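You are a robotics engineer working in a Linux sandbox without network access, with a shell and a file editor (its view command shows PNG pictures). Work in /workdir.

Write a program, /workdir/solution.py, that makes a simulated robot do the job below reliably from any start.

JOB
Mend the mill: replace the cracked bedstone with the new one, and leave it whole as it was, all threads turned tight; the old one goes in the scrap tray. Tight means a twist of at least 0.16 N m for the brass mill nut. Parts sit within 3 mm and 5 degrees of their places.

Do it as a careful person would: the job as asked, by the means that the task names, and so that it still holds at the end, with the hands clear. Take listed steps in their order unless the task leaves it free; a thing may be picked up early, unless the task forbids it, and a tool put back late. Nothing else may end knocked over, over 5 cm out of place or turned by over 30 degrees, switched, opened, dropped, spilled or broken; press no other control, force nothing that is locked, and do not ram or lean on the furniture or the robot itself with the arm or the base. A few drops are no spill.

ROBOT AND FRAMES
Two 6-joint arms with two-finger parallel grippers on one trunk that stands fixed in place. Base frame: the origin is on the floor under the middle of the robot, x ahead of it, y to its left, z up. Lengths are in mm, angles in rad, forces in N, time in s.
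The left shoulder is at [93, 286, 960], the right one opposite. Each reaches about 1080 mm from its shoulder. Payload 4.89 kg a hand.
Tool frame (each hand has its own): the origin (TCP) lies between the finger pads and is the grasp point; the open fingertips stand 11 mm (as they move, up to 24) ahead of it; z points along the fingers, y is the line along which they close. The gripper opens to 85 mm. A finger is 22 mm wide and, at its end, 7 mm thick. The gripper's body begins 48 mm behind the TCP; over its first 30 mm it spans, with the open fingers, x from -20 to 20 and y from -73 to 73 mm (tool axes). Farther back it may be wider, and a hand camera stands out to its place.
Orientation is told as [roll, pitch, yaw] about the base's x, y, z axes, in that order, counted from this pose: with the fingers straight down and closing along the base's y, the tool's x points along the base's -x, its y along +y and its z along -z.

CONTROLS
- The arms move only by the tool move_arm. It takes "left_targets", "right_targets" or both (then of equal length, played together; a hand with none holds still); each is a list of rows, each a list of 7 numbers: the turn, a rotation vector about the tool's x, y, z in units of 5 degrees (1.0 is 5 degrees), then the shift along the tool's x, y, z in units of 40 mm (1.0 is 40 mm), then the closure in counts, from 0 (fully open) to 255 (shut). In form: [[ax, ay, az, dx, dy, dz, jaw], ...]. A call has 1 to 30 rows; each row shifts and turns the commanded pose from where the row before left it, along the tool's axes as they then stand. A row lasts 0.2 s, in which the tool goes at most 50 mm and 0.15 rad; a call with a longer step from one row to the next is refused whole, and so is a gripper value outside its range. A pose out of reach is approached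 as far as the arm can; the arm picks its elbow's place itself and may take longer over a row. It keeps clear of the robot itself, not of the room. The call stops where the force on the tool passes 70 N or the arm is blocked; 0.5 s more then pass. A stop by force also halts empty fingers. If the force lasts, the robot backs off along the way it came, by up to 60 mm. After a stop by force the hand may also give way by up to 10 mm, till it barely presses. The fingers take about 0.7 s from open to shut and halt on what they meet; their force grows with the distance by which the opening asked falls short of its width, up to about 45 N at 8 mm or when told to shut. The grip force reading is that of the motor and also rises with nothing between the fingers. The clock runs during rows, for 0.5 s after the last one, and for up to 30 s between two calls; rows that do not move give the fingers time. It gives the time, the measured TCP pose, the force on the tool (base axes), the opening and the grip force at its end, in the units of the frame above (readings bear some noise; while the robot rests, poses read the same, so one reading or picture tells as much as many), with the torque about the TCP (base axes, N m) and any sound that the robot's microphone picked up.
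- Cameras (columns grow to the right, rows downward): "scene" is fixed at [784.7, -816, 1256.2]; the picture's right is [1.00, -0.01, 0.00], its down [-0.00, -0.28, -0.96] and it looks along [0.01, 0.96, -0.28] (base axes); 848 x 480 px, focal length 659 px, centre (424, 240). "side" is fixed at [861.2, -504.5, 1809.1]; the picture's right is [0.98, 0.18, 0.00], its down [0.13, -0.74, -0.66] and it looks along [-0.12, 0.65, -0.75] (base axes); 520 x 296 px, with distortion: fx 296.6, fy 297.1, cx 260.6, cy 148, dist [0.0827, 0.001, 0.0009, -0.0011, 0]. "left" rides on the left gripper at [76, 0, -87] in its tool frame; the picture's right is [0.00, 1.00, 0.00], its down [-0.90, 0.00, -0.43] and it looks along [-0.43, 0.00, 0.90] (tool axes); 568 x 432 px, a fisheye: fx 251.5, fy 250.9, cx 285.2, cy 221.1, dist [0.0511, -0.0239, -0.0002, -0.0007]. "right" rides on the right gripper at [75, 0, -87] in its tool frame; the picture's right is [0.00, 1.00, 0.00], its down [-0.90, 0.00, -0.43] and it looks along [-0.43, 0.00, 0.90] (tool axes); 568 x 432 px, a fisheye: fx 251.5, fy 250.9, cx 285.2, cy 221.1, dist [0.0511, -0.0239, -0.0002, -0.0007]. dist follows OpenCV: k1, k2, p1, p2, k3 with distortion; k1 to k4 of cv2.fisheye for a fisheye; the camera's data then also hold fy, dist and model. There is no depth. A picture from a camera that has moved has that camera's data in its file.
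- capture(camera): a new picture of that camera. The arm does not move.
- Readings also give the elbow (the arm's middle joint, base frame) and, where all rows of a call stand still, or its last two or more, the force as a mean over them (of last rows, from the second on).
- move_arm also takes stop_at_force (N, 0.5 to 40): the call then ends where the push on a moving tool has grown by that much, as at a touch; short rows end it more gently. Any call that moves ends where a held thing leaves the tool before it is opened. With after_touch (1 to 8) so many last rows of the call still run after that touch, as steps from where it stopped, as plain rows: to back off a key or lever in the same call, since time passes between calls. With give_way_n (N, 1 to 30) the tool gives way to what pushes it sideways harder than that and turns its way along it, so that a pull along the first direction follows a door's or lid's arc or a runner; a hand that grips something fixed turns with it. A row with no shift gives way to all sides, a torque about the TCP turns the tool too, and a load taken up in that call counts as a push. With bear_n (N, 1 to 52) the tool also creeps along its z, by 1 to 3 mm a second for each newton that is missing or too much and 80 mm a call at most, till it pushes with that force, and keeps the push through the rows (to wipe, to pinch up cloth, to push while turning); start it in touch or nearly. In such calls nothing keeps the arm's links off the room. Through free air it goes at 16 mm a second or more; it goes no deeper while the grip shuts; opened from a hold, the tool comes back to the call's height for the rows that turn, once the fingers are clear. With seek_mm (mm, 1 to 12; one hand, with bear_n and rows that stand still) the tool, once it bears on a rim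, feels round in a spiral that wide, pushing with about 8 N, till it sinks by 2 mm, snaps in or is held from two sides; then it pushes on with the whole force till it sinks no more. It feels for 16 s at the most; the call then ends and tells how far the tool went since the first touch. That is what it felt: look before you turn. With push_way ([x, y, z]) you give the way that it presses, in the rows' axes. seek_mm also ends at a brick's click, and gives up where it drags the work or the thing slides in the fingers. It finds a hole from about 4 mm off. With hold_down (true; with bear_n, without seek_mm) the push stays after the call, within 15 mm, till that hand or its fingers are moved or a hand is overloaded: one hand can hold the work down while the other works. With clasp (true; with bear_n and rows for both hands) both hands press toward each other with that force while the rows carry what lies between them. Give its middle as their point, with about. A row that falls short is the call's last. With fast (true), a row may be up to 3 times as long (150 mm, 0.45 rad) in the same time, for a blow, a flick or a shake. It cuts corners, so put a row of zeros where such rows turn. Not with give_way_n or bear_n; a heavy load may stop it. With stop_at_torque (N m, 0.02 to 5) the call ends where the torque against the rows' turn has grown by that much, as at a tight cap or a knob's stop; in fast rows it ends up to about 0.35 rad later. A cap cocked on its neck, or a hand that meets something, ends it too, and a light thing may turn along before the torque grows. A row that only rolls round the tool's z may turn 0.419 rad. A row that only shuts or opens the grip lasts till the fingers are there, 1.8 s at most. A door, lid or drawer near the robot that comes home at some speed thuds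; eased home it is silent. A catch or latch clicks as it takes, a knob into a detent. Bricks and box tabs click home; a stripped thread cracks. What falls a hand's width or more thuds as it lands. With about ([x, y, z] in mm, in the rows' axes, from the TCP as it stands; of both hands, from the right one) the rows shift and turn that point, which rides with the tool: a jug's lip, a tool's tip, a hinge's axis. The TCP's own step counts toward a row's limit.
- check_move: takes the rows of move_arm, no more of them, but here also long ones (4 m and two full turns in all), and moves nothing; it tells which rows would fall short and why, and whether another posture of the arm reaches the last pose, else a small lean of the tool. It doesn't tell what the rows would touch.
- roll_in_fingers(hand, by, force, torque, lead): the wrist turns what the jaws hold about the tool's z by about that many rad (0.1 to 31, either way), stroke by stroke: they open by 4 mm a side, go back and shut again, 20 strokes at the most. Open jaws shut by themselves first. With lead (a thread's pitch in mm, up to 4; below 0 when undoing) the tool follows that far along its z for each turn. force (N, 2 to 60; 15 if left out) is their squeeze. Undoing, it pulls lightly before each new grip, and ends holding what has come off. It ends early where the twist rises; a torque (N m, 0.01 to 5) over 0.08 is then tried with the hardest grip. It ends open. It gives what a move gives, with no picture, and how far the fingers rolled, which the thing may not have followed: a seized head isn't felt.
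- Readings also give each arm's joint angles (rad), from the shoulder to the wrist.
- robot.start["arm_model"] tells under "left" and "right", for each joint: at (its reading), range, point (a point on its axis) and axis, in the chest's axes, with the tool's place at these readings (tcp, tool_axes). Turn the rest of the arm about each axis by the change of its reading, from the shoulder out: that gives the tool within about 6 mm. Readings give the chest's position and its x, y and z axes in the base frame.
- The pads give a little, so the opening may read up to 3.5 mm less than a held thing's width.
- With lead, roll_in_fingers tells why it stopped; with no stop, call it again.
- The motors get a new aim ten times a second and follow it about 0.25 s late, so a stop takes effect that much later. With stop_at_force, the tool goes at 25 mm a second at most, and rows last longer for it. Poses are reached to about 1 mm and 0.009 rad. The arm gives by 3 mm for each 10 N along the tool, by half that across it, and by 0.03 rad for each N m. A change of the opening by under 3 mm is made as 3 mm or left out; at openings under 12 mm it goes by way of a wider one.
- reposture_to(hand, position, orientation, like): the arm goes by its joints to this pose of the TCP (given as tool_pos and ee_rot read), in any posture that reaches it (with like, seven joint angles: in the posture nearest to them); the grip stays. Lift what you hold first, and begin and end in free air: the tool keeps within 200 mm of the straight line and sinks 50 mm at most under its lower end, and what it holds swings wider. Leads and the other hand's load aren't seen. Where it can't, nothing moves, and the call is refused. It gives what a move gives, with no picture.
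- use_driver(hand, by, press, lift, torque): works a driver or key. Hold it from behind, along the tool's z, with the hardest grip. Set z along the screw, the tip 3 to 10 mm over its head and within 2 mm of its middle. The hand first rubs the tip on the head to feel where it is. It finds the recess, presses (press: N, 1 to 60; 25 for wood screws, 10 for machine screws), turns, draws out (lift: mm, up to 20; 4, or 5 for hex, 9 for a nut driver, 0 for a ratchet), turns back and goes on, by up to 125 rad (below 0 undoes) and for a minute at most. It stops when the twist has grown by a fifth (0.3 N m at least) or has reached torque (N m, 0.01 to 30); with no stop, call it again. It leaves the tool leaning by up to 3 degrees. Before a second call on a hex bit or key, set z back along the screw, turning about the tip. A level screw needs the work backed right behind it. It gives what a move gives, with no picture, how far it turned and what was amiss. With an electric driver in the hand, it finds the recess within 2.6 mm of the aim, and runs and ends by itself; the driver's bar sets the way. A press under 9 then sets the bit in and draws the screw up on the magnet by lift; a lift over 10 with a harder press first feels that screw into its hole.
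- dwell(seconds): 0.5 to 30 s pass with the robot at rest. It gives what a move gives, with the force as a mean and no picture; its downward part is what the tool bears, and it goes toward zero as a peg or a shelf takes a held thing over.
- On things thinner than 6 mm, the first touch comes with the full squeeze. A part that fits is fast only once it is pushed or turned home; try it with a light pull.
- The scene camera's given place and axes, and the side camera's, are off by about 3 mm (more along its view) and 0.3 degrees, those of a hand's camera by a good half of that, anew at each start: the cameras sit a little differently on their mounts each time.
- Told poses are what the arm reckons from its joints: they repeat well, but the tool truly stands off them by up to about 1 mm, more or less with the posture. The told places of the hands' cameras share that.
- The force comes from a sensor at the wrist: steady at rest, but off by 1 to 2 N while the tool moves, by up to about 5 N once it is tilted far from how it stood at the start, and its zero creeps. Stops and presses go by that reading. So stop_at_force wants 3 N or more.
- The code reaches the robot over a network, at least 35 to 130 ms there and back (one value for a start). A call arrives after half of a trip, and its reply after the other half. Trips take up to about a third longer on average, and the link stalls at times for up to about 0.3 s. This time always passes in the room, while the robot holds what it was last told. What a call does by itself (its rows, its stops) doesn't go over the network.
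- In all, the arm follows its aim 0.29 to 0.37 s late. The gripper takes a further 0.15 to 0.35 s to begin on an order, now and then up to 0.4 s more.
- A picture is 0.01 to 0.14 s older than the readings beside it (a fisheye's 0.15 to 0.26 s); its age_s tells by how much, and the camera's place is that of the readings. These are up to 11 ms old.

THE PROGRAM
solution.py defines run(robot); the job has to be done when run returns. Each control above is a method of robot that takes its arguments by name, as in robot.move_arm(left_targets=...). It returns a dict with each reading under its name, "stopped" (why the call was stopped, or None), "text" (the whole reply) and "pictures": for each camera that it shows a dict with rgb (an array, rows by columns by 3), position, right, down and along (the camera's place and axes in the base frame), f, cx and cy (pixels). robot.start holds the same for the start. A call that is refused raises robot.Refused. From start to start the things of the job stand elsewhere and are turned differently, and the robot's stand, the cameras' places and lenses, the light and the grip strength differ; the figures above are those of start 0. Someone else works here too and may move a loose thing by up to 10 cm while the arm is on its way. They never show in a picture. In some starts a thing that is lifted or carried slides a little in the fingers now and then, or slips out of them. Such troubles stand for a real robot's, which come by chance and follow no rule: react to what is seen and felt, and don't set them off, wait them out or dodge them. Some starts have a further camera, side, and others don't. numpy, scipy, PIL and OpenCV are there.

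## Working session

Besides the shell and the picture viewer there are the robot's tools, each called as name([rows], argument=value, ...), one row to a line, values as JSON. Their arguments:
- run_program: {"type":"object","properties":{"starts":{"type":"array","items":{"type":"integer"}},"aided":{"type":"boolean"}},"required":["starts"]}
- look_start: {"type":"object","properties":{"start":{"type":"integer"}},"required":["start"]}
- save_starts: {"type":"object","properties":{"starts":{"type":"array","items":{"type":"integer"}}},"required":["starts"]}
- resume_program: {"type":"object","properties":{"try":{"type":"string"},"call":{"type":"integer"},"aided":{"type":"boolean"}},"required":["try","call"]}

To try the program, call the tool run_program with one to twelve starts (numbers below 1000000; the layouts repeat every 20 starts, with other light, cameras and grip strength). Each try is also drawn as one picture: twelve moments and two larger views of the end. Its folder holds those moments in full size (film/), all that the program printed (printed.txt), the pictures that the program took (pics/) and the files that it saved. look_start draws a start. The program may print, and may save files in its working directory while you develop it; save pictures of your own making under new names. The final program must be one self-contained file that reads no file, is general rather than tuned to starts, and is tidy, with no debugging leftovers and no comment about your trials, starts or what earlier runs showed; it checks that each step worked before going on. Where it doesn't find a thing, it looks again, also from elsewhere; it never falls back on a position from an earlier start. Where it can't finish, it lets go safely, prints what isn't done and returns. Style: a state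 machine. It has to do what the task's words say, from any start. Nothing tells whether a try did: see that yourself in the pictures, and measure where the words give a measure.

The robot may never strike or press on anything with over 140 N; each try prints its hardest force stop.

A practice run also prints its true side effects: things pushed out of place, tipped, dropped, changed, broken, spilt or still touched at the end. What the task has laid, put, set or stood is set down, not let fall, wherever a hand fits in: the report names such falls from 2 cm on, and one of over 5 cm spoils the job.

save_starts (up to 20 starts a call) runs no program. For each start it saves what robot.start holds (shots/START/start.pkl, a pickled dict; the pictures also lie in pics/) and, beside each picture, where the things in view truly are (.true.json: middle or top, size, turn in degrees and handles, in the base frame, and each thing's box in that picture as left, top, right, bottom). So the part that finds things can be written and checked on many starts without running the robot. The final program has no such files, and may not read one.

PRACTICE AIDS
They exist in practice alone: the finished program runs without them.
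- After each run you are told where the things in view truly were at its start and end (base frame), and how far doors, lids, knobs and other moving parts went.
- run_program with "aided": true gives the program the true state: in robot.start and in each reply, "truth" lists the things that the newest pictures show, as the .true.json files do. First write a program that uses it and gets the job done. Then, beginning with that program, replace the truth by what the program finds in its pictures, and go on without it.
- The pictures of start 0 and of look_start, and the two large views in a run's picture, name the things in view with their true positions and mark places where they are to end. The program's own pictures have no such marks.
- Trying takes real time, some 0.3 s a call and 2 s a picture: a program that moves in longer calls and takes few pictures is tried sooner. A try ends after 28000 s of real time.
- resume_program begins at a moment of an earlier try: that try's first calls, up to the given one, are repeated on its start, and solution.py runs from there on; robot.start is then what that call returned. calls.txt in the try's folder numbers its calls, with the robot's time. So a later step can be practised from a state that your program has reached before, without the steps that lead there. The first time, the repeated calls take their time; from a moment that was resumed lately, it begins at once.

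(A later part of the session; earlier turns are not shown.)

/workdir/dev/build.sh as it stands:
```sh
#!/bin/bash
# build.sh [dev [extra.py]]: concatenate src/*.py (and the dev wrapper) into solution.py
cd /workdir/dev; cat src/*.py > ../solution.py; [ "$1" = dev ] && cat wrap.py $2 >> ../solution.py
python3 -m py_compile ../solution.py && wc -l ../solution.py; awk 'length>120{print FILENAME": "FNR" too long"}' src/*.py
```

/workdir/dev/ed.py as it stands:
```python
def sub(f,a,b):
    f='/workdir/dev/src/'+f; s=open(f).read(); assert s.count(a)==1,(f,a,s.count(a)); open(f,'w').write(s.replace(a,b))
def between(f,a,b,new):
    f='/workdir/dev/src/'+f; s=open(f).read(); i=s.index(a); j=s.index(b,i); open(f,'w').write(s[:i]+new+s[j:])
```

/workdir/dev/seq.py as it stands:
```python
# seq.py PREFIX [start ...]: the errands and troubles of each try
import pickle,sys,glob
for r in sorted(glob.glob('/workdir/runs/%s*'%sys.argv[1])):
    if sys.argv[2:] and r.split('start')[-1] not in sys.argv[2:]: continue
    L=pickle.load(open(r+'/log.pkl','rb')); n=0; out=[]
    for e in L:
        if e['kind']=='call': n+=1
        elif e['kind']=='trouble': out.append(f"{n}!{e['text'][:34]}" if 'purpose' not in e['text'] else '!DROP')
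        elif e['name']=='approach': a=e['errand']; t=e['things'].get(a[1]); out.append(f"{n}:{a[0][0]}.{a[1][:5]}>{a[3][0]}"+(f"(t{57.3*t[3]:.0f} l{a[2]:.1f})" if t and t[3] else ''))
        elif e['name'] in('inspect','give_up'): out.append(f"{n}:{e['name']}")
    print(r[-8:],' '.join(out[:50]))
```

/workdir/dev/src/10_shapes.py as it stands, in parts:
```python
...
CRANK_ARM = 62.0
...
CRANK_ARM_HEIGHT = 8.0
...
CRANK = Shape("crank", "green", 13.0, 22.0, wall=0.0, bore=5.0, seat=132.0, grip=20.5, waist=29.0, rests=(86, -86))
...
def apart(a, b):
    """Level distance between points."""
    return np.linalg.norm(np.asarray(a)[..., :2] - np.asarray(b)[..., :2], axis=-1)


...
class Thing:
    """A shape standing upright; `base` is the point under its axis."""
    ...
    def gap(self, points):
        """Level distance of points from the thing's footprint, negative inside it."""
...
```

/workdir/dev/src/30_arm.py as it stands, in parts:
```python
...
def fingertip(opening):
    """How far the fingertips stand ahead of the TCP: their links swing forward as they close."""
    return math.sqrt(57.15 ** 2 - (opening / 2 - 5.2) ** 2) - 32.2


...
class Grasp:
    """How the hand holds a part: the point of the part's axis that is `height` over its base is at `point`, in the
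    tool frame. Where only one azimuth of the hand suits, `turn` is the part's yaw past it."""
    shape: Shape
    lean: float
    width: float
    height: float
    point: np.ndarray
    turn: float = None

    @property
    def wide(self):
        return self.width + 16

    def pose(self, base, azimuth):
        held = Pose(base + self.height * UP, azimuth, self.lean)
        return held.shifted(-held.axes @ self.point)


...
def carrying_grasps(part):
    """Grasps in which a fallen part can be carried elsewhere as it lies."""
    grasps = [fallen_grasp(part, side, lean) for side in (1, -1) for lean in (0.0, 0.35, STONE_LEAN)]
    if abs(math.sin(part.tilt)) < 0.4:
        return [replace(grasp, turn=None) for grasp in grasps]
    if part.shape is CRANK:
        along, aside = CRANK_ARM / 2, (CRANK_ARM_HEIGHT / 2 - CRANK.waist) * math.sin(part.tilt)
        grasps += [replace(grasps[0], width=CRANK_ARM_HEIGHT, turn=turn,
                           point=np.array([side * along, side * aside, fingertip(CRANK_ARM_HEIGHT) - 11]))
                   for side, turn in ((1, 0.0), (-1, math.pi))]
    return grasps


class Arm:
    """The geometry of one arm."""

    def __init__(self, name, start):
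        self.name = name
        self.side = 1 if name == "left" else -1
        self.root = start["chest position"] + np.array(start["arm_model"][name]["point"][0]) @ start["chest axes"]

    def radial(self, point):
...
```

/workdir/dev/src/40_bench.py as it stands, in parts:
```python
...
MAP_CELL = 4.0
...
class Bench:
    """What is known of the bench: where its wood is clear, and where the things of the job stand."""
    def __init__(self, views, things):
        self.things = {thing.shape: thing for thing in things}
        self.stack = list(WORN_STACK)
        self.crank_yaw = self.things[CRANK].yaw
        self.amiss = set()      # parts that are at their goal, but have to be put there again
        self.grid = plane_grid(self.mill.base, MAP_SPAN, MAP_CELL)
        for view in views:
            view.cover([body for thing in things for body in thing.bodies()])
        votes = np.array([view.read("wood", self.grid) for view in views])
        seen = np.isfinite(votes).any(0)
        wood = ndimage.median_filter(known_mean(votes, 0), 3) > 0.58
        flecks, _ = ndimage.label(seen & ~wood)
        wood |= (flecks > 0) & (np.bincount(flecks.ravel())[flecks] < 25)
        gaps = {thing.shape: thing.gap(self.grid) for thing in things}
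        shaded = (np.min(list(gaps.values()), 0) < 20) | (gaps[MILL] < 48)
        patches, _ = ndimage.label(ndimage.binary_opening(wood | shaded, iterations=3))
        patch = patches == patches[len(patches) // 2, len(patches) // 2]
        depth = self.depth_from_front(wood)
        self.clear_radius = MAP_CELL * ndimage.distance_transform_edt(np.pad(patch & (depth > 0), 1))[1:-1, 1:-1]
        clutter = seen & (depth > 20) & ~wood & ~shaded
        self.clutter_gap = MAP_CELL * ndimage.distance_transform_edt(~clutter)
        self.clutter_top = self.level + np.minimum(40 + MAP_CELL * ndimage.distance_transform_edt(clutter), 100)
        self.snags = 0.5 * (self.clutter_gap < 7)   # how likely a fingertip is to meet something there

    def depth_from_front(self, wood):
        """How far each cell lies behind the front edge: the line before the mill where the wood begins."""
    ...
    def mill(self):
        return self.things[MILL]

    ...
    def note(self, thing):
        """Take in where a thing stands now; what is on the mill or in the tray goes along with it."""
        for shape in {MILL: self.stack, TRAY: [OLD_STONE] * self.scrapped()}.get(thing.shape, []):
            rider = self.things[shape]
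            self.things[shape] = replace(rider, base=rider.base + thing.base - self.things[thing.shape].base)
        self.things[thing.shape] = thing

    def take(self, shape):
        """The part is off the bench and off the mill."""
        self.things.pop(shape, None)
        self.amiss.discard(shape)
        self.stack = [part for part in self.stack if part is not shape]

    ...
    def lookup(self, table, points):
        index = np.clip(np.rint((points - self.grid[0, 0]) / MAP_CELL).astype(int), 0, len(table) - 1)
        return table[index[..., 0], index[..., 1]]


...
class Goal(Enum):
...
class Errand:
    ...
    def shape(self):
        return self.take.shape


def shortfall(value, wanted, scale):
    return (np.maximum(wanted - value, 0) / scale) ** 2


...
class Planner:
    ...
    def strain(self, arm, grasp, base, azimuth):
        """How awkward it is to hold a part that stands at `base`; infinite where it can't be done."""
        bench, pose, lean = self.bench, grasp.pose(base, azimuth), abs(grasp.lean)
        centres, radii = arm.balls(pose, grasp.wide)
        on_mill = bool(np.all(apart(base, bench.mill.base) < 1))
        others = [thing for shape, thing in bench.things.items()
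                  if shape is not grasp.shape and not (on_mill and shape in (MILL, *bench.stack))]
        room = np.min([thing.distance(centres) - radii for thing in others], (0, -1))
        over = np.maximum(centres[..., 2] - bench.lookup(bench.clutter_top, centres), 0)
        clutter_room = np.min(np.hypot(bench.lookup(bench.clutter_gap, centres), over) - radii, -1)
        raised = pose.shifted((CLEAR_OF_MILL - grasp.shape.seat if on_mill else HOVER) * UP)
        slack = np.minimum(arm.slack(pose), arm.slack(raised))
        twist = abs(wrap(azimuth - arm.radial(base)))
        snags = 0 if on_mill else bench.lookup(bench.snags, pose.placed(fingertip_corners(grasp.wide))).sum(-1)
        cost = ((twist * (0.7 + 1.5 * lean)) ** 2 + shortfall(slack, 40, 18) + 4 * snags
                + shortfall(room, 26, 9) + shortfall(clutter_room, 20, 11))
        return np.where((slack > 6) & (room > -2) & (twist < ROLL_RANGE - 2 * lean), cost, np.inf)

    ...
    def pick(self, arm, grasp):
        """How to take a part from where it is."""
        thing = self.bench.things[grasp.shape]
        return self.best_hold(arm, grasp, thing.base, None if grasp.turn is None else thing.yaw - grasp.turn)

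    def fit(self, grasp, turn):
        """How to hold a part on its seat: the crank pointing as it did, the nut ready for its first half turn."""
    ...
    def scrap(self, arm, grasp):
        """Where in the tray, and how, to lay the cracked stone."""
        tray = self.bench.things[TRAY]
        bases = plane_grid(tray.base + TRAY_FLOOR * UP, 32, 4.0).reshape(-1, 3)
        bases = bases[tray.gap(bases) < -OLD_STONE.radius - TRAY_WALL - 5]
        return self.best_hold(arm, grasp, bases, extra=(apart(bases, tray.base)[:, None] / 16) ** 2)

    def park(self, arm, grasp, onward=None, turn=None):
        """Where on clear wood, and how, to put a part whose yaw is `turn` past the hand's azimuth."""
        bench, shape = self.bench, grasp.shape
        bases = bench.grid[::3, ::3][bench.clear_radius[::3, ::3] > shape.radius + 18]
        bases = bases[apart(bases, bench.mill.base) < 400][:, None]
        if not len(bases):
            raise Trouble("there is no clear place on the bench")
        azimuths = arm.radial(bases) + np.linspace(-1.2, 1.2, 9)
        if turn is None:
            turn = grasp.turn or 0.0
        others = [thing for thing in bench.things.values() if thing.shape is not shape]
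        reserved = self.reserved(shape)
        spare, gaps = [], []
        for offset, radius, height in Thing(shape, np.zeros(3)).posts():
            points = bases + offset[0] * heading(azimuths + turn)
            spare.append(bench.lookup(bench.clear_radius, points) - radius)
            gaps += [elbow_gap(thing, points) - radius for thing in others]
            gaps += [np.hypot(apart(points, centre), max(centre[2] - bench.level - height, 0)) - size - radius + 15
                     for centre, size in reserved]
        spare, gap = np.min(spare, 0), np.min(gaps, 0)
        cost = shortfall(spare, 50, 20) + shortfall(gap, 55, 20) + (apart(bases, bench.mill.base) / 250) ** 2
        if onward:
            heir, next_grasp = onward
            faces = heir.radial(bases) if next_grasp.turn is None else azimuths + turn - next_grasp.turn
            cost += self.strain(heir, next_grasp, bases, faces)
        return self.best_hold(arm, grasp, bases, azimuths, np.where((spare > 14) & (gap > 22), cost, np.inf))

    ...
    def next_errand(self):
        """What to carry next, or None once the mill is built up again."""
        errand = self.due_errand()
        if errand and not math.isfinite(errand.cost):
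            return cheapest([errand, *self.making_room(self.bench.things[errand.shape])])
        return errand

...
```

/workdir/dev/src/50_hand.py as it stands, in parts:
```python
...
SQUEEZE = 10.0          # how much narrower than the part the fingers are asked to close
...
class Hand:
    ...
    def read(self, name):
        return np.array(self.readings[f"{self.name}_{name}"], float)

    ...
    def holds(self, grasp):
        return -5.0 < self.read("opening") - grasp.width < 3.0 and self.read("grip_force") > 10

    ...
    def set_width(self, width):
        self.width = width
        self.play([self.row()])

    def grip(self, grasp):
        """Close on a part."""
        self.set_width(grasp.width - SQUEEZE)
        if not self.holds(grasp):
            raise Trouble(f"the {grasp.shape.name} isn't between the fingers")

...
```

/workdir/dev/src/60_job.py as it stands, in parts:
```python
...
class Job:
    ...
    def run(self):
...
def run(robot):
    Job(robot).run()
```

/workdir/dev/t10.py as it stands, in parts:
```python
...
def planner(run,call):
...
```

```bash
cd /workdir/dev && cat > t11.py <<'EOF'
# offline: where the planner parks things in each layout: depth from the front edge, gap to mill, gap to clutter
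from t10 import *
def parks(run):
    P=planner(run,22); B=P.bench; out=[]; worst=0
    for _ in range(18):
        e=P.next_errand()
        if not e or not math.isfinite(e.cost): out.append('ok' if not e else 'STUCK'); break
        th=B.things[e.shape]; turn=th.yaw-P.pick(e.arm,e.take).azimuth; B.take(e.shape)
        h={Goal.MILL:lambda:P.fit(e.put,turn),Goal.TRAY:lambda:P.scrap(e.arm,e.put),Goal.BENCH:lambda:P.park(e.arm,e.put,e.onward,turn)}[e.goal]()
        B.note(Thing(e.shape,h.base,h.azimuth+turn))
        if e.goal is Goal.MILL: B.stack.append(e.shape); worst=max(worst,e.cost)
        if e.goal is Goal.BENCH: out.append('%s%s %3.0f/%3.0f/%3.0f'%(e.arm.name[0],e.shape.name[:3],B.lookup(B.depth,h.base),B.mill.gap(h.base),B.lookup(B.clutter_gap,h.base)))
    print(run[-2:],'mill %.0f'%B.lookup(B.depth,B.mill.base),' '.join(out),'%.1f'%worst)
_d=Bench.depth_from_front
def d2(s,w): s.depth=_d(s,w); return s.depth
Bench.depth_from_front=d2
for r in sys.argv[1:]: parks(r)
EOF
python3 t11.py 009_start{69,70,71,72,73,74} > /tmp/a.txt & python3 t11.py 009_start{75,76} 010_start{77,78,79,80,81,82} > /tmp/b.txt; wait; cat /tmp/a.txt /tmp/b.txt
```

```text
69 mill 152 lnut 209/ 88/ 96 lcra 251/160/ 52 lcol 209/ 73/ 59 lhop  56/ 50/214 lrun 107/100/110 ok 0.9
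70 mill 144 lnut 201/ 88/ 97 lcra 167/ 79/108 lcol 175/155/ 96 lhop 243/206/ 61 lrun  99/ 84/178 ok 0.7
71 mill 136 lnut  57/ 70/228 lcra 159/197/ 74 lcol  91/117/161 lhop 227/ 65/ 58 lrun 159/ 79/129 ok 0.9
72 mill 140 rnut 228/ 74/ 79 rcra 132/ 89/ 64 rcol 192/ 79/ 76 rhop 192/159/ 78 rrun  84/ 92/184 ok 0.9
73 mill 136 lnut 235/ 77/ 68 lcra 176/115/ 79 lcol 201/ 69/ 68 lhop 210/158/ 72 lrun  82/ 79/125 ok 2.0
74 mill 144 lnut  65/ 70/203 lcra 218/ 81/ 68 lcol 141/170/127 lhop 226/217/ 79 lrun 184/ 82/102 ok 1.5
75 mill 164 lnut 178/ 86/118 lcra 161/ 68/134 lcol  59/ 81/220 lhop 153/179/ 79 lrun  76/ 82/209 ok 0.5
76 mill 152 lnut  64/ 69/198 lcra 175/ 95/ 40 lcol  64/ 69/106 lhop  81/117/130 lrun 209/104/ 92 ok 1.2
77 mill 144 rnut 220/ 76/ 79 rcra 208/147/ 96 rcol 256/ 79/ 56 rhop  88/191/112 rrun  76/ 93/218 ok 0.9
78 mill 124 rnut 212/ 74/ 95 rcra 140/ 78/ 72 rcol 248/ 68/ 57 rhop 224/231/ 72 rrun 200/122/ 72 ok 0.5
79 mill 168 lnut 182/ 86/118 lcra 191/112/ 63 lcol 242/158/ 66 lhop 148/171/ 76 lrun  80/ 82/196 ok 1.1
80 mill 144 lnut  65/ 70/184 lcra  48/ 81/122 lcol 107/106/124 lhop 235/ 54/ 51 lrun 201/120/ 99 ok 0.7
81 mill 160 lnew  81/ 84/186 lnut  81/ 84/207 lcra 174/221/130 lcol 157/ 68/132 lhop  81/273/ 91 lrun 200/ 99/ 76 ok 0.5
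82 mill 108 lnut 224/ 90/ 59 lcra 190/107/ 63 lcol 199/133/102 lhop 182/206/ 74 lrun 105/ 85/183 ok 4.5
```

```bash
cd /workdir/dev && python3 - <<'EOF'
from ed import *
sub('30_arm.py','''    turn: float = None
''','''    turn: float = None
    play: float = 0.0       # how much narrower than `width` the part may turn out to be
''')
between('30_arm.py','''    if part.shape is CRANK:
        along, aside''','class Arm:','''    if part.shape is not CRANK:
        size = 2 * part.shape.radius, part.shape.height
        return grasps + [replace(grasps[0], turn=None, width=max(size) + 3, play=max(size) + 3 - min(size))]
    along, aside = CRANK_ARM / 2, (CRANK_ARM_HEIGHT / 2 - CRANK.waist) * math.sin(part.tilt)
    return grasps + [replace(grasps[0], width=CRANK_ARM_HEIGHT, turn=turn,
                             point=np.array([side * along, side * aside, fingertip(CRANK_ARM_HEIGHT) - 11]))
                     for side, turn in ((1, 0.0), (-1, math.pi))]


''')
sub('30_arm.py','''"""Grasps in which a fallen part can be carried elsewhere as it lies."""''','''"""Grasps in which a fallen part can be carried elsewhere: across its axis, anyhow, or by the crank's arm."""''')
sub('50_hand.py','''-5.0 < self.read("opening") - grasp.width < 3.0''','''-5.0 - grasp.play < self.read("opening") - grasp.width < 3.0''')
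sub('50_hand.py','''self.set_width(grasp.width - SQUEEZE)''','''self.set_width(grasp.width - grasp.play - SQUEEZE)''')
sub('40_bench.py','''shortfall(slack, 40, 18) + 4 * snags
''','''shortfall(slack, 40, 18) + 4 * snags + grasp.play / 4
''')
sub('40_bench.py','''        depth = self.depth_from_front(wood)
        self.clear_radius = MAP_CELL * ndimage.distance_transform_edt(np.pad(patch & (depth > 0), 1))[1:-1, 1:-1]
        clutter = seen & (depth > 20) & ~wood & ~shaded
''','''        self.depth = self.depth_from_front(wood)
        self.clear_radius = MAP_CELL * ndimage.distance_transform_edt(np.pad(patch & (self.depth > 0), 1))[1:-1, 1:-1]
        clutter = seen & (self.depth > 20) & ~wood & ~shaded
''')
sub('40_bench.py','''        cost = shortfall(spare, 50, 20) + shortfall(gap, 55, 20) + (apart(bases, bench.mill.base) / 250) ** 2
''','''        cost = (shortfall(spare, 50, 20) + shortfall(gap, 55, 20) + shortfall(bench.lookup(bench.depth, bases), 125, 35)
                + (apart(bases, bench.mill.base) / 300) ** 2)
''')
EOF
sed -i '/^_d=/,/^Bench.depth_from/d' t11.py
python3 t11.py 009_start{69,70,71,72,73,74} 008_start{65,66} > /tmp/a.txt & python3 t11.py 009_start{75,76} 010_start{77,78,79,80,81,82} > /tmp/b.txt; wait; cat /tmp/a.txt /tmp/b.txt; python3 t10.py 009_start74 89 3
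```

```text
69 mill 152 lnut 234/ 92/ 70 lcra 259/171/ 41 lcol 209/ 73/ 59 lhop  56/ 59/198 lrun 124/113/ 93 ok 0.9
70 mill 144 lnut 226/ 92/ 71 lcra 184/ 82/ 92 lcol 201/152/105 lhop 124/103/157 lrun 124/ 87/167 ok 0.7
71 mill 136 lnut 159/197/ 74 lcra 235/191/ 71 lcol 201/ 69/ 85 lhop  91/216/ 59 lrun 116/ 87/172 ok 0.9
72 mill 140 rnut 228/ 74/ 79 rcra 132/ 89/ 64 rcol 204/ 84/ 64 rhop 192/159/ 78 rrun 108/ 85/160 ok 0.9
73 mill 136 lnut 235/ 89/ 68 lcra 193/152/ 88 lcol 201/ 69/ 68 lhop 210/142/ 62 lrun 116/ 87/103 ok 2.0
74 mill 144 lnut 218/ 81/ 68 lcra 192/208/ 91 lcol 141/153/144 lhop 116/231/ 68 lrun 184/ 82/102 ok 1.1
65 mill 160 lnut 242/107/ 62 lcra 191/172/ 71 lcol 123/190/ 65 lhop 234/ 95/ 52 lrun 140/ 87/152 ok 1.2
66 mill 148 lnut 162/187/ 69 lcra 188/ 66/ 82 lcol 239/195/ 65 lhop  77/ 58/199 lrun 205/ 88/ 86 ok 1.7
75 mill 164 lnut 178/ 86/116 lcra 212/192/ 62 lcol 238/ 81/ 54 lhop 246/ 78/ 56 lrun 144/ 87/150 ok 0.5
76 mill 152 lnut 251/ 77/ 52 lcra 217/163/ 57 lcol 115/173/ 59 lhop 192/ 82/107 lrun  90/ 75/171 ok 0.7
77 mill 144 rnut 220/ 76/ 79 rcra 244/172/ 60 rcol 256/ 79/ 56 rhop 124/222/ 76 rrun 112/104/195 ok 1.0
78 mill 124 rnut 212/ 74/ 95 rcra 140/ 78/ 72 rcol 248/ 68/ 57 rhop 212/238/ 86 rrun 200/122/ 72 ok 0.5
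79 mill 168 lnut 216/109/ 65 lcra 225/185/ 62 lcol 123/183/ 68 lhop 233/ 69/ 57 lrun 123/ 84/170 ok 1.5
80 mill 144 lnut 251/ 89/ 48 lcra 209/163/ 57 lcol  99/ 68/ 71 lhop 184/115/ 48 lrun 141/ 85/137 ok 2.6
81 mill 160 lnew 157/ 85/113 lnut 106/ 79/182 lcra 183/ 79/107 lcol 123/173/168 lhop 242/137/ 45 lrun 208/225/ 96 ok 2.1
82 mill 108 lnut 224/ 90/ 59 lcra 190/107/ 63 lcol 207/145/ 93 lhop 182/206/ 74 lrun 122/ 86/166 ok 4.5
left nut BENCH lean -0.79>0.79 turn 1.5707963267948966 cost inf 4.9s 
```

```bash
cd /workdir/dev && python3 - <<'EOF'
from ed import *
sub('30_arm.py','''        size = 2 * part.shape.radius, part.shape.height
        return grasps + [replace(grasps[0], turn=None, width=max(size) + 3, play=max(size) + 3 - min(size))]''','''        narrow, broad = sorted((2 * part.shape.radius, part.shape.height))
        return grasps + [replace(grasp, turn=None, width=broad + 3, play=broad + 3 - narrow) for grasp in grasps[:3]]''')
sub('40_bench.py','bases), 125, 35)','bases), 115, 35)')
EOF
python3 t10.py 009_start74 89 3; ./build.sh dev
```

```text
left nut BENCH lean 0.75>0.75 turn None cost 27.2 5.1s [591.2 430.9 799.9] 5.1
left nut BENCH lean -0.79>0.79 turn 1.5707963267948966 cost 0.9 5.3s [591.2 430.9 799.9] 0.7
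left crank BENCH lean 0.00>0.00 turn 0.0 cost 1.1 0.0s [903.2 226.9 799.9] 0.6
1602 ../solution.py
```

run_program(starts=[89,90,91,92,93,94,95,96,97,98,99,100], aided=true)

```text
start 89: the program ran to its end; ended at 715 s after 328 calls; force stops 0; side effects: none; picture: runs/011_start89/film.png
truly, at the start (base frame, mm): green mill middle [777.0, 333.0, 884.0], turned -102.0 degrees; bedstone middle [888.0, 178.0, 811.0], turned -1.0 degrees; red runner stone middle [777.0, 333.0, 873.0], turned -102.0 degrees; copper hopper middle [777.0, 333.0, 901.0], turned -102.0 degrees; steel collar middle [777.0, 333.0, 925.0], turned -102.0 degrees; green crank middle [770.0, 302.0, 953.0], turned -102.0 degrees; brass mill nut middle [777.0, 333.0, 963.0], turned -102.0 degrees; cracked bedstone middle [777.0, 333.0, 851.0], turned -102.0 degrees; scrap top [1050.0, 53.0, 804.0], turned 45.0 degrees; beech paint case middle [474.0, 629.0, 817.0], turned -45.0 degrees
truly, at the end (base frame, mm): green mill middle [776.0, 333.0, 884.0], turned -101.0 degrees; bedstone middle [776.0, 333.0, 851.0], turned -22.0 degrees; red runner stone middle [776.0, 334.0, 873.0], turned -101.0 degrees; copper hopper middle [776.0, 334.0, 901.0], turned -100.0 degrees; steel collar middle [776.0, 333.0, 925.0], turned -102.0 degrees; green crank middle [770.0, 302.0, 952.0], turned -102.0 degrees; brass mill nut middle [776.0, 333.0, 963.0], turned -157.0 degrees; cracked bedstone middle [1047.0, 56.0, 815.0], turned -123.0 degrees; scrap top [1050.0, 53.0, 804.0], turned 45.0 degrees; beech paint case middle [474.0, 629.0, 817.0], turned -45.0 degrees
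truly, parts that move: card drawer slides from 0 (shut) to 340 (open) mm: 0 at the start, 0 to 0 on the way, 0 at the end; gilding drawer slides from 0 (shut) to 340 (open) mm: 0 at the start, 0 to 0 on the way, 0 at the end; water mister trigger turns from 0 (shut) to 20 (open) degrees: -0 at the start, -0 to -0 on the way, -0 at the end; cloth drawer slides from 0 (shut) to 340 (open) mm: 0 at the start, 0 to 0 on the way, 0 at the end
The mill is mended and the cracked bedstone lies in the scrap tray.

start 90: the program ran to its end; ended at 660 s after 318 calls; force stops 0; side effects: none; picture: runs/011_start90/film.png
truly, at the start (base frame, mm): green mill middle [735.0, 363.0, 884.0], turned -59.0 degrees; bedstone middle [761.0, 207.0, 811.0], turned 140.0 degrees; red runner stone middle [735.0, 363.0, 873.0], turned -59.0 degrees; copper hopper middle [735.0, 363.0, 901.0], turned -59.0 degrees; steel collar middle [735.0, 363.0, 925.0], turned -59.0 degrees; green crank middle [751.0, 336.0, 953.0], turned -59.0 degrees; brass mill nut middle [735.0, 363.0, 963.0], turned -59.0 degrees; cracked bedstone middle [735.0, 363.0, 851.0], turned -59.0 degrees; scrap top [947.0, 146.0, 804.0], turned 166.0 degrees; beech paint case middle [403.0, 700.0, 817.0], turned -45.0 degrees; gilded panel middle [665.0, 771.0, 809.0], turned -44.0 degrees; finished olive panel middle [764.0, 672.0, 809.0], turned -47.0 degrees
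truly, at the end (base frame, mm): green mill middle [735.0, 363.0, 884.0], turned -59.0 degrees; bedstone middle [736.0, 363.0, 851.0], turned 142.0 degrees; red runner stone middle [734.0, 362.0, 873.0], turned -60.0 degrees; copper hopper middle [736.0, 363.0, 901.0], turned -54.0 degrees; steel collar middle [735.0, 363.0, 925.0], turned -60.0 degrees; green crank middle [751.0, 336.0, 953.0], turned -61.0 degrees; brass mill nut middle [735.0, 363.0, 963.0], turned -124.0 degrees; cracked bedstone middle [944.0, 151.0, 815.0], turned -35.0 degrees; scrap top [947.0, 146.0, 804.0], turned 166.0 degrees
truly, parts that move: card drawer slides from 0 (shut) to 340 (open) mm: 0 at the start, 0 to 0 on the way, 0 at the end; gilding drawer slides from 0 (shut) to 340 (open) mm: 0 at the start, 0 to 0 on the way, 0 at the end; water mister trigger turns from 0 (shut) to 20 (open) degrees: -0 at the start, -0 to -0 on the way, -0 at the end; cloth drawer slides from 0 (shut) to 340 (open) mm: 0 at the start, 0 to 0 on the way, 0 at the end
The mill is mended and the cracked bedstone lies in the scrap tray.

start 91: the program ran to its end; ended at 767 s after 348 calls; force stops 0; side effects: none; picture: runs/011_start91/film.png
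truly, at the start (base frame, mm): green mill middle [811.0, 133.0, 884.0], turned -18.0 degrees; bedstone middle [945.0, 0.0, 811.0], turned -57.0 degrees; red runner stone middle [811.0, 133.0, 873.0], turned -18.0 degrees; copper hopper middle [811.0, 133.0, 901.0], turned -18.0 degrees; steel collar middle [811.0, 133.0, 925.0], turned -18.0 degrees; green crank middle [842.0, 124.0, 953.0], turned -18.0 degrees; brass mill nut middle [811.0, 133.0, 963.0], turned -18.0 degrees; cracked bedstone middle [811.0, 133.0, 851.0], turned -18.0 degrees; scrap top [1050.0, -88.0, 804.0], turned 45.0 degrees; beech paint case middle [474.0, 488.0, 817.0], turned -45.0 degrees
truly, at the end (base frame, mm): green mill middle [813.0, 132.0, 884.0], turned -18.0 degrees; bedstone middle [812.0, 132.0, 851.0], turned -63.0 degrees; red runner stone middle [812.0, 132.0, 873.0], turned -19.0 degrees; copper hopper middle [812.0, 132.0, 901.0], turned -126.0 degrees; steel collar middle [812.0, 132.0, 925.0], turned -19.0 degrees; green crank middle [842.0, 123.0, 953.0], turned -18.0 degrees; brass mill nut middle [813.0, 132.0, 963.0], turned -84.0 degrees; cracked bedstone middle [1045.0, -97.0, 815.0], turned -41.0 degrees; scrap top [1050.0, -88.0, 804.0], turned 45.0 degrees; beech paint case middle [474.0, 488.0, 817.0], turned -45.0 degrees
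truly, parts that move: card drawer slides from 0 (shut) to 340 (open) mm: 0 at the start, 0 to 0 on the way, 0 at the end; gilding drawer slides from 0 (shut) to 340 (open) mm: 0 at the start, 0 to 0 on the way, 0 at the end; water mister trigger turns from 0 (shut) to 20 (open) degrees: -0 at the start, -0 to -0 on the way, -0 at the end; cloth drawer slides from 0 (shut) to 340 (open) mm: 0 at the start, 0 to 0 on the way, 0 at the end
approach: the fingers met something on their way to the hopper
The mill is mended and the cracked bedstone lies in the scrap tray.

start 92: the program ran to its end; ended at 739 s after 351 calls; force stops 0; side effects: none; picture: runs/011_start92/film.png
truly, at the start (base frame, mm): green mill middle [622.0, -259.0, 884.0], turned -102.0 degrees; bedstone middle [613.0, -585.0, 811.0], turned -145.0 degrees; red runner stone middle [622.0, -259.0, 873.0], turned -102.0 degrees; copper hopper middle [622.0, -259.0, 901.0], turned -102.0 degrees; steel collar middle [622.0, -259.0, 925.0], turned -102.0 degrees; green crank middle [615.0, -290.0, 953.0], turned -102.0 degrees; brass mill nut middle [622.0, -259.0, 963.0], turned -102.0 degrees; cracked bedstone middle [622.0, -259.0, 851.0], turned -102.0 degrees; scrap top [630.0, -705.0, 804.0], turned 0.0 degrees
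truly, at the end (base frame, mm): green mill middle [622.0, -259.0, 884.0], turned -102.0 degrees; bedstone middle [622.0, -260.0, 851.0], turned -106.0 degrees; red runner stone middle [622.0, -260.0, 873.0], turned -87.0 degrees; copper hopper middle [622.0, -260.0, 901.0], turned -102.0 degrees; steel collar middle [622.0, -259.0, 925.0], turned -104.0 degrees; green crank middle [615.0, -290.0, 953.0], turned -103.0 degrees; brass mill nut middle [622.0, -259.0, 963.0], turned -158.0 degrees; cracked bedstone middle [630.0, -711.0, 815.0], turned -156.0 degrees; scrap top [630.0, -705.0, 804.0], turned 0.0 degrees
truly, parts that move: card drawer slides from 0 (shut) to 340 (open) mm: 0 at the start, 0 to 0 on the way, 0 at the end; gilding drawer slides from 0 (shut) to 340 (open) mm: 0 at the start, 0 to 0 on the way, 0 at the end; water mister trigger turns from 0 (shut) to 20 (open) degrees: -0 at the start, -0 to -0 on the way, -0 at the end; cloth drawer slides from 0 (shut) to 340 (open) mm: 0 at the start, 0 to 0 on the way, 0 at the end
grip: the runner stone isn't between the fingers
The mill is mended and the cracked bedstone lies in the scrap tray.

start 93: the program ran to its end; ended at 697 s after 319 calls; force stops 0; side effects: none; picture: runs/011_start93/film.png
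truly, at the start (base frame, mm): green mill middle [687.0, 401.0, 884.0], turned -19.0 degrees; bedstone middle [781.0, 281.0, 811.0], turned -176.0 degrees; red runner stone middle [687.0, 401.0, 873.0], turned -19.0 degrees; copper hopper middle [687.0, 401.0, 901.0], turned -19.0 degrees; steel collar middle [687.0, 401.0, 925.0], turned -19.0 degrees; green crank middle [717.0, 391.0, 953.0], turned -19.0 degrees; brass mill nut middle [687.0, 401.0, 963.0], turned -19.0 degrees; cracked bedstone middle [687.0, 401.0, 851.0], turned -19.0 degrees; scrap top [979.0, 124.0, 804.0], turned 45.0 degrees
truly, at the end (base frame, mm): green mill middle [687.0, 401.0, 884.0], turned -19.0 degrees; bedstone middle [687.0, 401.0, 851.0], turned 154.0 degrees; red runner stone middle [688.0, 401.0, 873.0], turned -19.0 degrees; copper hopper middle [688.0, 401.0, 901.0], turned -19.0 degrees; steel collar middle [687.0, 401.0, 925.0], turned -14.0 degrees; green crank middle [717.0, 390.0, 953.0], turned -21.0 degrees; brass mill nut middle [687.0, 401.0, 963.0], turned -63.0 degrees; cracked bedstone middle [988.0, 123.0, 815.0], turned -40.0 degrees; scrap top [979.0, 124.0, 804.0], turned 45.0 degrees
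truly, parts that move: card drawer slides from 0 (shut) to 340 (open) mm: 0 at the start, 0 to 0 on the way, 0 at the end; gilding drawer slides from 0 (shut) to 340 (open) mm: 0 at the start, 0 to 0 on the way, 0 at the end; water mister trigger turns from 0 (shut) to 20 (open) degrees: -0 at the start, -0 to -0 on the way, -0 at the end; cloth drawer slides from 0 (shut) to 340 (open) mm: 0 at the start, 0 to 0 on the way, 0 at the end
The mill is mended and the cracked bedstone lies in the scrap tray.

start 94: the program ran to its end; ended at 794 s after 371 calls; force stops 0; side effects: none; picture: runs/011_start94/film.png
truly, at the start (base frame, mm): green mill middle [767.0, 259.0, 884.0], turned -87.0 degrees; bedstone middle [865.0, 104.0, 811.0], turned -95.0 degrees; red runner stone middle [767.0, 259.0, 873.0], turned -87.0 degrees; copper hopper middle [767.0, 259.0, 901.0], turned -87.0 degrees; steel collar middle [767.0, 259.0, 925.0], turned -87.0 degrees; green crank middle [768.0, 227.0, 953.0], turned -87.0 degrees; brass mill nut middle [767.0, 259.0, 963.0], turned -87.0 degrees; cracked bedstone middle [767.0, 259.0, 851.0], turned -87.0 degrees; scrap top [979.0, 53.0, 804.0], turned 45.0 degrees
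truly, at the end (base frame, mm): green mill middle [767.0, 259.0, 884.0], turned -87.0 degrees; bedstone middle [767.0, 258.0, 851.0], turned -85.0 degrees; red runner stone middle [766.0, 258.0, 873.0], turned -87.0 degrees; copper hopper middle [766.0, 259.0, 901.0], turned -99.0 degrees; steel collar middle [767.0, 258.0, 925.0], turned -86.0 degrees; green crank middle [768.0, 228.0, 953.0], turned -89.0 degrees; brass mill nut middle [767.0, 259.0, 963.0], turned -130.0 degrees; cracked bedstone middle [972.0, 59.0, 815.0], turned -116.0 degrees; scrap top [979.0, 53.0, 804.0], turned 45.0 degrees; beech paint case middle [403.0, 629.0, 817.0], turned -45.0 degrees
truly, parts that move: card drawer slides from 0 (shut) to 340 (open) mm: 0 at the start, 0 to 0 on the way, 0 at the end; water mister trigger turns from 0 (shut) to 20 (open) degrees: -0 at the start, -0 to -0 on the way, -0 at the end; gilding drawer slides from 0 (shut) to 340 (open) mm: 0 at the start, 0 to 0 on the way, 0 at the end; cloth drawer slides from 0 (shut) to 340 (open) mm: 0 at the start, 0 to 0 on the way, 0 at the end
lay_down: the cracked bedstone doesn't come down where it should
grip: the hopper isn't between the fingers
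The mill is mended and the cracked bedstone lies in the scrap tray.

start 95: the program ran to its end; ended at 881 s after 407 calls; force stops 0; side effects: none; picture: runs/011_start95/film.png
truly, at the start (base frame, mm): green mill middle [717.0, 268.0, 884.0], turned -23.0 degrees; bedstone middle [764.0, 48.0, 811.0], turned -143.0 degrees; red runner stone middle [717.0, 268.0, 873.0], turned -23.0 degrees; copper hopper middle [717.0, 268.0, 901.0], turned -23.0 degrees; steel collar middle [717.0, 268.0, 925.0], turned -23.0 degrees; green crank middle [746.0, 256.0, 953.0], turned -23.0 degrees; brass mill nut middle [717.0, 268.0, 963.0], turned -23.0 degrees; cracked bedstone middle [717.0, 268.0, 851.0], turned -23.0 degrees; scrap top [911.0, 43.0, 804.0], turned -137.0 degrees
truly, at the end (base frame, mm): green mill middle [717.0, 268.0, 884.0], turned -23.0 degrees; bedstone middle [716.0, 268.0, 851.0], turned -132.0 degrees; red runner stone middle [717.0, 269.0, 873.0], turned -22.0 degrees; copper hopper middle [717.0, 268.0, 901.0], turned -22.0 degrees; steel collar middle [717.0, 268.0, 925.0], turned -16.0 degrees; green crank middle [745.0, 255.0, 953.0], turned -25.0 degrees; brass mill nut middle [717.0, 268.0, 963.0], turned -75.0 degrees; cracked bedstone middle [916.0, 44.0, 815.0], turned -1.0 degrees; scrap top [911.0, 43.0, 804.0], turned -137.0 degrees; beech paint case middle [368.0, 594.0, 817.0], turned -45.0 degrees
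truly, parts that move: card drawer slides from 0 (shut) to 340 (open) mm: 0 at the start, 0 to 0 on the way, 0 at the end; gilding drawer slides from 0 (shut) to 340 (open) mm: 0 at the start, 0 to 0 on the way, 0 at the end; water mister trigger turns from 0 (shut) to 20 (open) degrees: -0 at the start, -0 to -0 on the way, -0 at the end; cloth drawer slides from 0 (shut) to 340 (open) mm: 0 at the start, 0 to 0 on the way, 0 at the end
approach: the fingers met something on their way to the new bedstone
lift: the new bedstone slipped from the fingers
lift: the new bedstone slipped from the fingers
lift: the nut slipped from the fingers
The mill is mended and the cracked bedstone lies in the scrap tray.

start 96: the program ran to its end; ended at 676 s after 315 calls; force stops 0; side effects: none; picture: runs/011_start96/film.png
truly, at the start (base frame, mm): green mill middle [761.0, 208.0, 884.0], turned -68.0 degrees; bedstone middle [866.0, 21.0, 811.0], turned -161.0 degrees; red runner stone middle [761.0, 208.0, 873.0], turned -68.0 degrees; copper hopper middle [761.0, 208.0, 901.0], turned -68.0 degrees; steel collar middle [761.0, 208.0, 925.0], turned -68.0 degrees; green crank middle [772.0, 179.0, 953.0], turned -68.0 degrees; brass mill nut middle [761.0, 208.0, 963.0], turned -68.0 degrees; cracked bedstone middle [761.0, 208.0, 851.0], turned -68.0 degrees; scrap top [1015.0, -53.0, 804.0], turned 45.0 degrees; beech paint case middle [438.0, 523.0, 817.0], turned -45.0 degrees; gilded panel middle [700.0, 594.0, 809.0], turned -44.0 degrees; gessoed panel middle [601.0, 693.0, 809.0], turned -46.0 degrees; finished olive panel middle [799.0, 495.0, 809.0], turned -47.0 degrees
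truly, at the end (base frame, mm): green mill middle [761.0, 208.0, 884.0], turned -68.0 degrees; bedstone middle [761.0, 208.0, 851.0], turned -149.0 degrees; red runner stone middle [761.0, 208.0, 873.0], turned -68.0 degrees; copper hopper middle [761.0, 208.0, 901.0], turned -80.0 degrees; steel collar middle [761.0, 208.0, 925.0], turned -68.0 degrees; green crank middle [772.0, 179.0, 953.0], turned -69.0 degrees; brass mill nut middle [761.0, 208.0, 963.0], turned -120.0 degrees; cracked bedstone middle [1014.0, -58.0, 815.0], turned -101.0 degrees; scrap top [1015.0, -53.0, 804.0], turned 45.0 degrees; beech paint case middle [438.0, 523.0, 817.0], turned -45.0 degrees
truly, parts that move: card drawer slides from 0 (shut) to 340 (open) mm: 0 at the start, 0 to 0 on the way, 0 at the end; gilding drawer slides from 0 (shut) to 340 (open) mm: 0 at the start, 0 to 0 on the way, 0 at the end; water mister trigger turns from 0 (shut) to 20 (open) degrees: -0 at the start, -0 to -0 on the way, -0 at the end; cloth drawer slides from 0 (shut) to 340 (open) mm: 0 at the start, 0 to 0 on the way, 0 at the end
The mill is mended and the cracked bedstone lies in the scrap tray.

start 97: the program ran to its end; ended at 755 s after 348 calls; force stops 0; side effects: none; picture: runs/011_start97/film.png
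truly, at the start (base frame, mm): green mill middle [626.0, -304.0, 884.0], turned -104.0 degrees; bedstone middle [695.0, -487.0, 811.0], turned 155.0 degrees; red runner stone middle [626.0, -304.0, 873.0], turned -104.0 degrees; copper hopper middle [626.0, -304.0, 901.0], turned -104.0 degrees; steel collar middle [626.0, -304.0, 925.0], turned -104.0 degrees; green crank middle [618.0, -335.0, 953.0], turned -104.0 degrees; brass mill nut middle [626.0, -304.0, 963.0], turned -104.0 degrees; cracked bedstone middle [626.0, -304.0, 851.0], turned -104.0 degrees; scrap top [630.0, -605.0, 804.0], turned 0.0 degrees; scrap tray middle [630.0, -605.0, 811.0], turned 0.0 degrees; water mister trigger middle [825.0, -654.0, 980.0], turned to -0.0 degrees (shut 0.0, open 20.0)
truly, at the end (base frame, mm): green mill middle [626.0, -304.0, 884.0], turned -104.0 degrees; bedstone middle [626.0, -304.0, 851.0], turned -178.0 degrees; red runner stone middle [625.0, -304.0, 873.0], turned -76.0 degrees; copper hopper middle [626.0, -304.0, 901.0], turned -105.0 degrees; steel collar middle [626.0, -304.0, 925.0], turned -100.0 degrees; green crank middle [618.0, -335.0, 953.0], turned -105.0 degrees; brass mill nut middle [626.0, -304.0, 963.0], turned -164.0 degrees; cracked bedstone middle [632.0, -609.0, 815.0], turned -150.0 degrees; scrap top [630.0, -605.0, 804.0], turned 0.0 degrees
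truly, parts that move: water mister trigger turns from 0 (shut) to 20 (open) degrees: -0 at the start, -0 to -0 on the way, -0 at the end; card drawer slides from 0 (shut) to 340 (open) mm: 0 at the start, 0 to 0 on the way, 0 at the end; gilding drawer slides from 0 (shut) to 340 (open) mm: 0 at the start, 0 to 0 on the way, 0 at the end; cloth drawer slides from 0 (shut) to 340 (open) mm: 0 at the start, 0 to 0 on the way, 0 at the end
grip: the runner stone isn't between the fingers
The mill is mended and the cracked bedstone lies in the scrap tray.

start 98: the program ran to its end; ended at 694 s after 324 calls; force stops 0; side effects: none; picture: runs/011_start98/film.png
truly, at the start (base frame, mm): green mill middle [556.0, -206.0, 884.0], turned -128.0 degrees; bedstone middle [536.0, -423.0, 811.0], turned -30.0 degrees; red runner stone middle [556.0, -206.0, 873.0], turned -128.0 degrees; copper hopper middle [556.0, -206.0, 901.0], turned -128.0 degrees; steel collar middle [556.0, -206.0, 925.0], turned -128.0 degrees; green crank middle [537.0, -231.0, 953.0], turned -128.0 degrees; brass mill nut middle [556.0, -206.0, 963.0], turned -128.0 degrees; cracked bedstone middle [556.0, -206.0, 851.0], turned -128.0 degrees; scrap top [580.0, -655.0, 804.0], turned 0.0 degrees
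truly, at the end (base frame, mm): green mill middle [556.0, -207.0, 884.0], turned -128.0 degrees; bedstone middle [556.0, -207.0, 851.0], turned -5.0 degrees; red runner stone middle [557.0, -206.0, 873.0], turned -128.0 degrees; copper hopper middle [556.0, -207.0, 901.0], turned -126.0 degrees; steel collar middle [557.0, -207.0, 925.0], turned -126.0 degrees; green crank middle [537.0, -231.0, 953.0], turned -129.0 degrees; brass mill nut middle [556.0, -207.0, 963.0], turned 178.0 degrees; cracked bedstone middle [581.0, -663.0, 815.0], turned 168.0 degrees; scrap top [580.0, -655.0, 804.0], turned 0.0 degrees
truly, parts that move: card drawer slides from 0 (shut) to 340 (open) mm: 0 at the start, 0 to 0 on the way, 0 at the end; gilding drawer slides from 0 (shut) to 340 (open) mm: 0 at the start, 0 to 0 on the way, 0 at the end; water mister trigger turns from 0 (shut) to 20 (open) degrees: -0 at the start, -0 to -0 on the way, -0 at the end; cloth drawer slides from 0 (shut) to 340 (open) mm: 0 at the start, 0 to 0 on the way, 0 at the end
The mill is mended and the cracked bedstone lies in the scrap tray.

start 99: the program ran to its end; ended at 408 s after 180 calls; force stops 0; side effects: none; picture: runs/011_start99/film.png
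truly, at the start (base frame, mm): green mill middle [675.0, 313.0, 884.0], turned -83.0 degrees; bedstone middle [728.0, 156.0, 811.0], turned -99.0 degrees; red runner stone middle [675.0, 313.0, 873.0], turned -83.0 degrees; copper hopper middle [675.0, 313.0, 901.0], turned -83.0 degrees; steel collar middle [675.0, 313.0, 925.0], turned -83.0 degrees; green crank middle [679.0, 282.0, 953.0], turned -83.0 degrees; brass mill nut middle [675.0, 313.0, 963.0], turned -83.0 degrees; cracked bedstone middle [675.0, 313.0, 851.0], turned -83.0 degrees; scrap top [857.0, 72.0, 804.0], turned 1.0 degrees; gilded panel middle [594.0, 700.0, 809.0], turned -44.0 degrees; finished olive panel middle [693.0, 601.0, 809.0], turned -47.0 degrees
truly, at the end (base frame, mm): green mill middle [675.0, 313.0, 884.0], turned -83.0 degrees; bedstone middle [728.0, 156.0, 811.0], turned -99.0 degrees; red runner stone middle [549.0, 378.0, 811.0], turned -75.0 degrees; copper hopper middle [548.0, 569.0, 817.0], turned -53.0 degrees; steel collar middle [548.0, 485.0, 807.0], turned -62.0 degrees; green crank middle [842.0, 206.0, 822.0], turned -5.0 degrees; brass mill nut middle [621.0, 449.0, 808.0], turned -178.0 degrees; cracked bedstone middle [489.0, 342.0, 811.0], turned -142.0 degrees; scrap top [857.0, 72.0, 804.0], turned 1.0 degrees
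truly, parts that move: card drawer slides from 0 (shut) to 340 (open) mm: 0 at the start, 0 to 0 on the way, 0 at the end; gilding drawer slides from 0 (shut) to 340 (open) mm: 0 at the start, 0 to 0 on the way, 0 at the end; light box power button slides from 0 (shut) to 2 (open) mm: -0 at the start, -0 to -0 on the way, -0 at the end; water mister trigger turns from 0 (shut) to 20 (open) degrees: -0 at the start, -0 to -0 on the way, -0 at the end; cloth drawer slides from 0 (shut) to 340 (open) mm: 0 at the start, 0 to 0 on the way, 0 at the end
lay_down: the cracked bedstone doesn't come down where it should
lay_down: the cracked bedstone doesn't come down where it should
lay_down: the cracked bedstone doesn't come down where it should
lay_down: the cracked bedstone doesn't come down where it should
lay_down: there is no room to hold the cracked bedstone
lay_down: there is no room to hold the cracked bedstone
lay_down: there is no room to hold the cracked bedstone
lay_down: there is no room to hold the cracked bedstone
lay_down: there is no room to hold the cracked bedstone
lay_down: there is no room to hold the cracked bedstone
lay_down: there is no room to hold the cracked bedstone
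lay_down: there is no room to hold the cracked bedstone
lay_down: there is no room to hold the cracked bedstone
lay_down: there is no room to hold the cracked bedstone
lay_down: there is no room to hold the cracked bedstone
Not done: the new bedstone isn't on the mill; the runner stone isn't on the mill; the hopper isn't on the mill; the collar isn't on the mill; the crank isn't on the mill; the nut isn't on the mill; the cracked bedstone isn't in the scrap tray.

start 100: the program ran to its end; ended at 701 s after 323 calls; force stops 0; side effects: none; picture: runs/011_start100/film.png
truly, at the start (base frame, mm): green mill middle [750.0, 206.0, 884.0], turned -8.0 degrees; bedstone middle [881.0, 14.0, 811.0], turned -64.0 degrees; red runner stone middle [750.0, 206.0, 873.0], turned -8.0 degrees; copper hopper middle [750.0, 206.0, 901.0], turned -8.0 degrees; steel collar middle [750.0, 206.0, 925.0], turned -8.0 degrees; green crank middle [781.0, 202.0, 953.0], turned -8.0 degrees; brass mill nut middle [750.0, 206.0, 963.0], turned -8.0 degrees; cracked bedstone middle [750.0, 206.0, 851.0], turned -8.0 degrees; scrap top [1015.0, -53.0, 804.0], turned 45.0 degrees; beech paint case middle [438.0, 523.0, 817.0], turned -45.0 degrees
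truly, at the end (base frame, mm): green mill middle [750.0, 206.0, 884.0], turned -8.0 degrees; bedstone middle [749.0, 206.0, 851.0], turned -59.0 degrees; red runner stone middle [750.0, 207.0, 873.0], turned 3.0 degrees; copper hopper middle [750.0, 206.0, 901.0], turned -2.0 degrees; steel collar middle [749.0, 207.0, 925.0], turned -8.0 degrees; green crank middle [781.0, 202.0, 953.0], turned -9.0 degrees; brass mill nut middle [750.0, 206.0, 963.0], turned -49.0 degrees; cracked bedstone middle [1019.0, -56.0, 815.0], turned -40.0 degrees; scrap top [1015.0, -53.0, 804.0], turned 45.0 degrees; beech paint case middle [438.0, 523.0, 817.0], turned -45.0 degrees
truly, parts that move: card drawer slides from 0 (shut) to 340 (open) mm: 0 at the start, 0 to 0 on the way, 0 at the end; gilding drawer slides from 0 (shut) to 340 (open) mm: 0 at the start, 0 to 0 on the way, 0 at the end; water mister trigger turns from 0 (shut) to 20 (open) degrees: -0 at the start, -0 to -0 on the way, -0 at the end; cloth drawer slides from 0 (shut) to 340 (open) mm: 0 at the start, 0 to 0 on the way, 0 at the end
The mill is mended and the cracked bedstone lies in the scrap tray.
```

```bash
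cd /workdir/dev
python3 lg.py 99 'old' 0 156 | tail -33 | cut -c1-150;  python3 lg.py 94 'lay_down old' 0 999 | head -14 | tail -5| cut -c1-150
```

```text
# 136 state approach old 
136 9 671.2,312.1,1023.9 a0.04 F -1,1,-2 T-0.09 o72.0/0  old:676,312,851 y-83 t0
137 2 670.4,313.1,1022.8 a0.04 F -1,0,-2 T-0.08 o72.0/0  old:676,312,851 y-83 t0
138 capture old:676,312,851 y-83 t0
139 2 671.4,313.7,1023.0 a0.05 F -1,1,-2 T-0.12 o72.0/0  old:676,312,851 y-83 t0
140 30F 669.4,313.5,874.5 a0.04 F -1,1,-2 T-0.15 o72.0/0  old:676,312,851 y-83 t0
141 2F 669.3,313.6,864.4 a0.04 F -0,1,-2 T-0.12 o72.0/0  old:676,312,851 y-83 t0
142 2 670.8,313.3,865.9 a0.04 F -1,0,-2 T-0.09 o72.0/0  old:676,312,851 y-83 t0
# 143 state grip old 
143 1 670.7,313.3,865.8 a0.04 F -1,1,-3 T-0.14 o55.6/32  old:675,313,851 y-83 t0
# 144 state lift old 
144 29F 671.2,312.6,1009.8 a0.04 F -1,1,-4 T-0.13 o55.6/30  old:676,312,982 y-82 t1
# 145 state lay_down old 
145 12 852.8,70.5,900.3 a-0.05 F -1,1,-4 T-0.10 o54.8/34  old:857,70,872 y-84 t1
146 2 852.4,70.6,898.6 a-0.06 F -1,1,-3 T-0.09 o54.8/34  old:857,70,870 y-85 t1
147 capture old:857,70,870 y-85 t1
148 13 828.0,126.7,1100.0 a0.80 F -0,-1,-1 T0.00 o54.8/34  old:817,115,1076 y-39 t44
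149 2 830.1,127.9,1099.6 a0.79 F -0,0,-1 T-0.02 o54.8/34  old:819,116,1076 y-39 t44
150 capture old:818,116,1076 y-39 t44
151 13 853.4,70.6,899.1 a-0.07 F 0,0,-2 T-0.08 o54.8/34  old:858,70,871 y-85 t1
152 2 852.9,70.1,898.8 a-0.06 F -1,1,-3 T-0.09 o54.8/34  old:857,69,870 y-85 t1
153 1 851.5,72.0,899.3 a-0.05 F -0,1,-3 T-0.10 o54.8/34  old:856,71,871 y-84 t1
154 2 852.3,72.0,899.0 a-0.06 F -0,1,-4 T-0.09 o54.8/34  old:857,72,871 y-84 t1
155 12F 852.0,72.1,843.7 a-0.06 F -0,1,-1 T-0.07 o54.8/34 stothe force on the tool  old:857,71,815 y-85 t1
# 156 trouble lay_down old the cracked bedstone doesn't come down where it should
# 156 state recover old 
156 30F 852.7,71.3,992.6 a-0.07 F -1,1,-3 T-0.13 o54.8/34  old:857,71,964 y-85 t1
153 13 645.5,277.1,895.4 a-0.62 F -1,-2,-1 T0.20 o55.6/30  old:650,274,881 y-121 t0
154 2 646.0,277.3,894.8 a-0.62 F -1,-1,-1 T0.19 o55.6/30  old:651,275,880 y-121 t0
155 12F 646.2,276.1,834.7 a-0.62 F -1,-1,-0 T0.17 o55.6/30  old:651,274,820 y-121 t0
156 11F 645.7,276.5,825.8 a-0.63 F -1,-1,1 T0.14 o55.6/30 stothe force on the tool  old:651,274,811 y-121 t0
157 1 645.7,276.5,825.8 a-0.63 F -1,-1,1 T0.17 o72.1/0  old:651,274,811 y-121 t0
```

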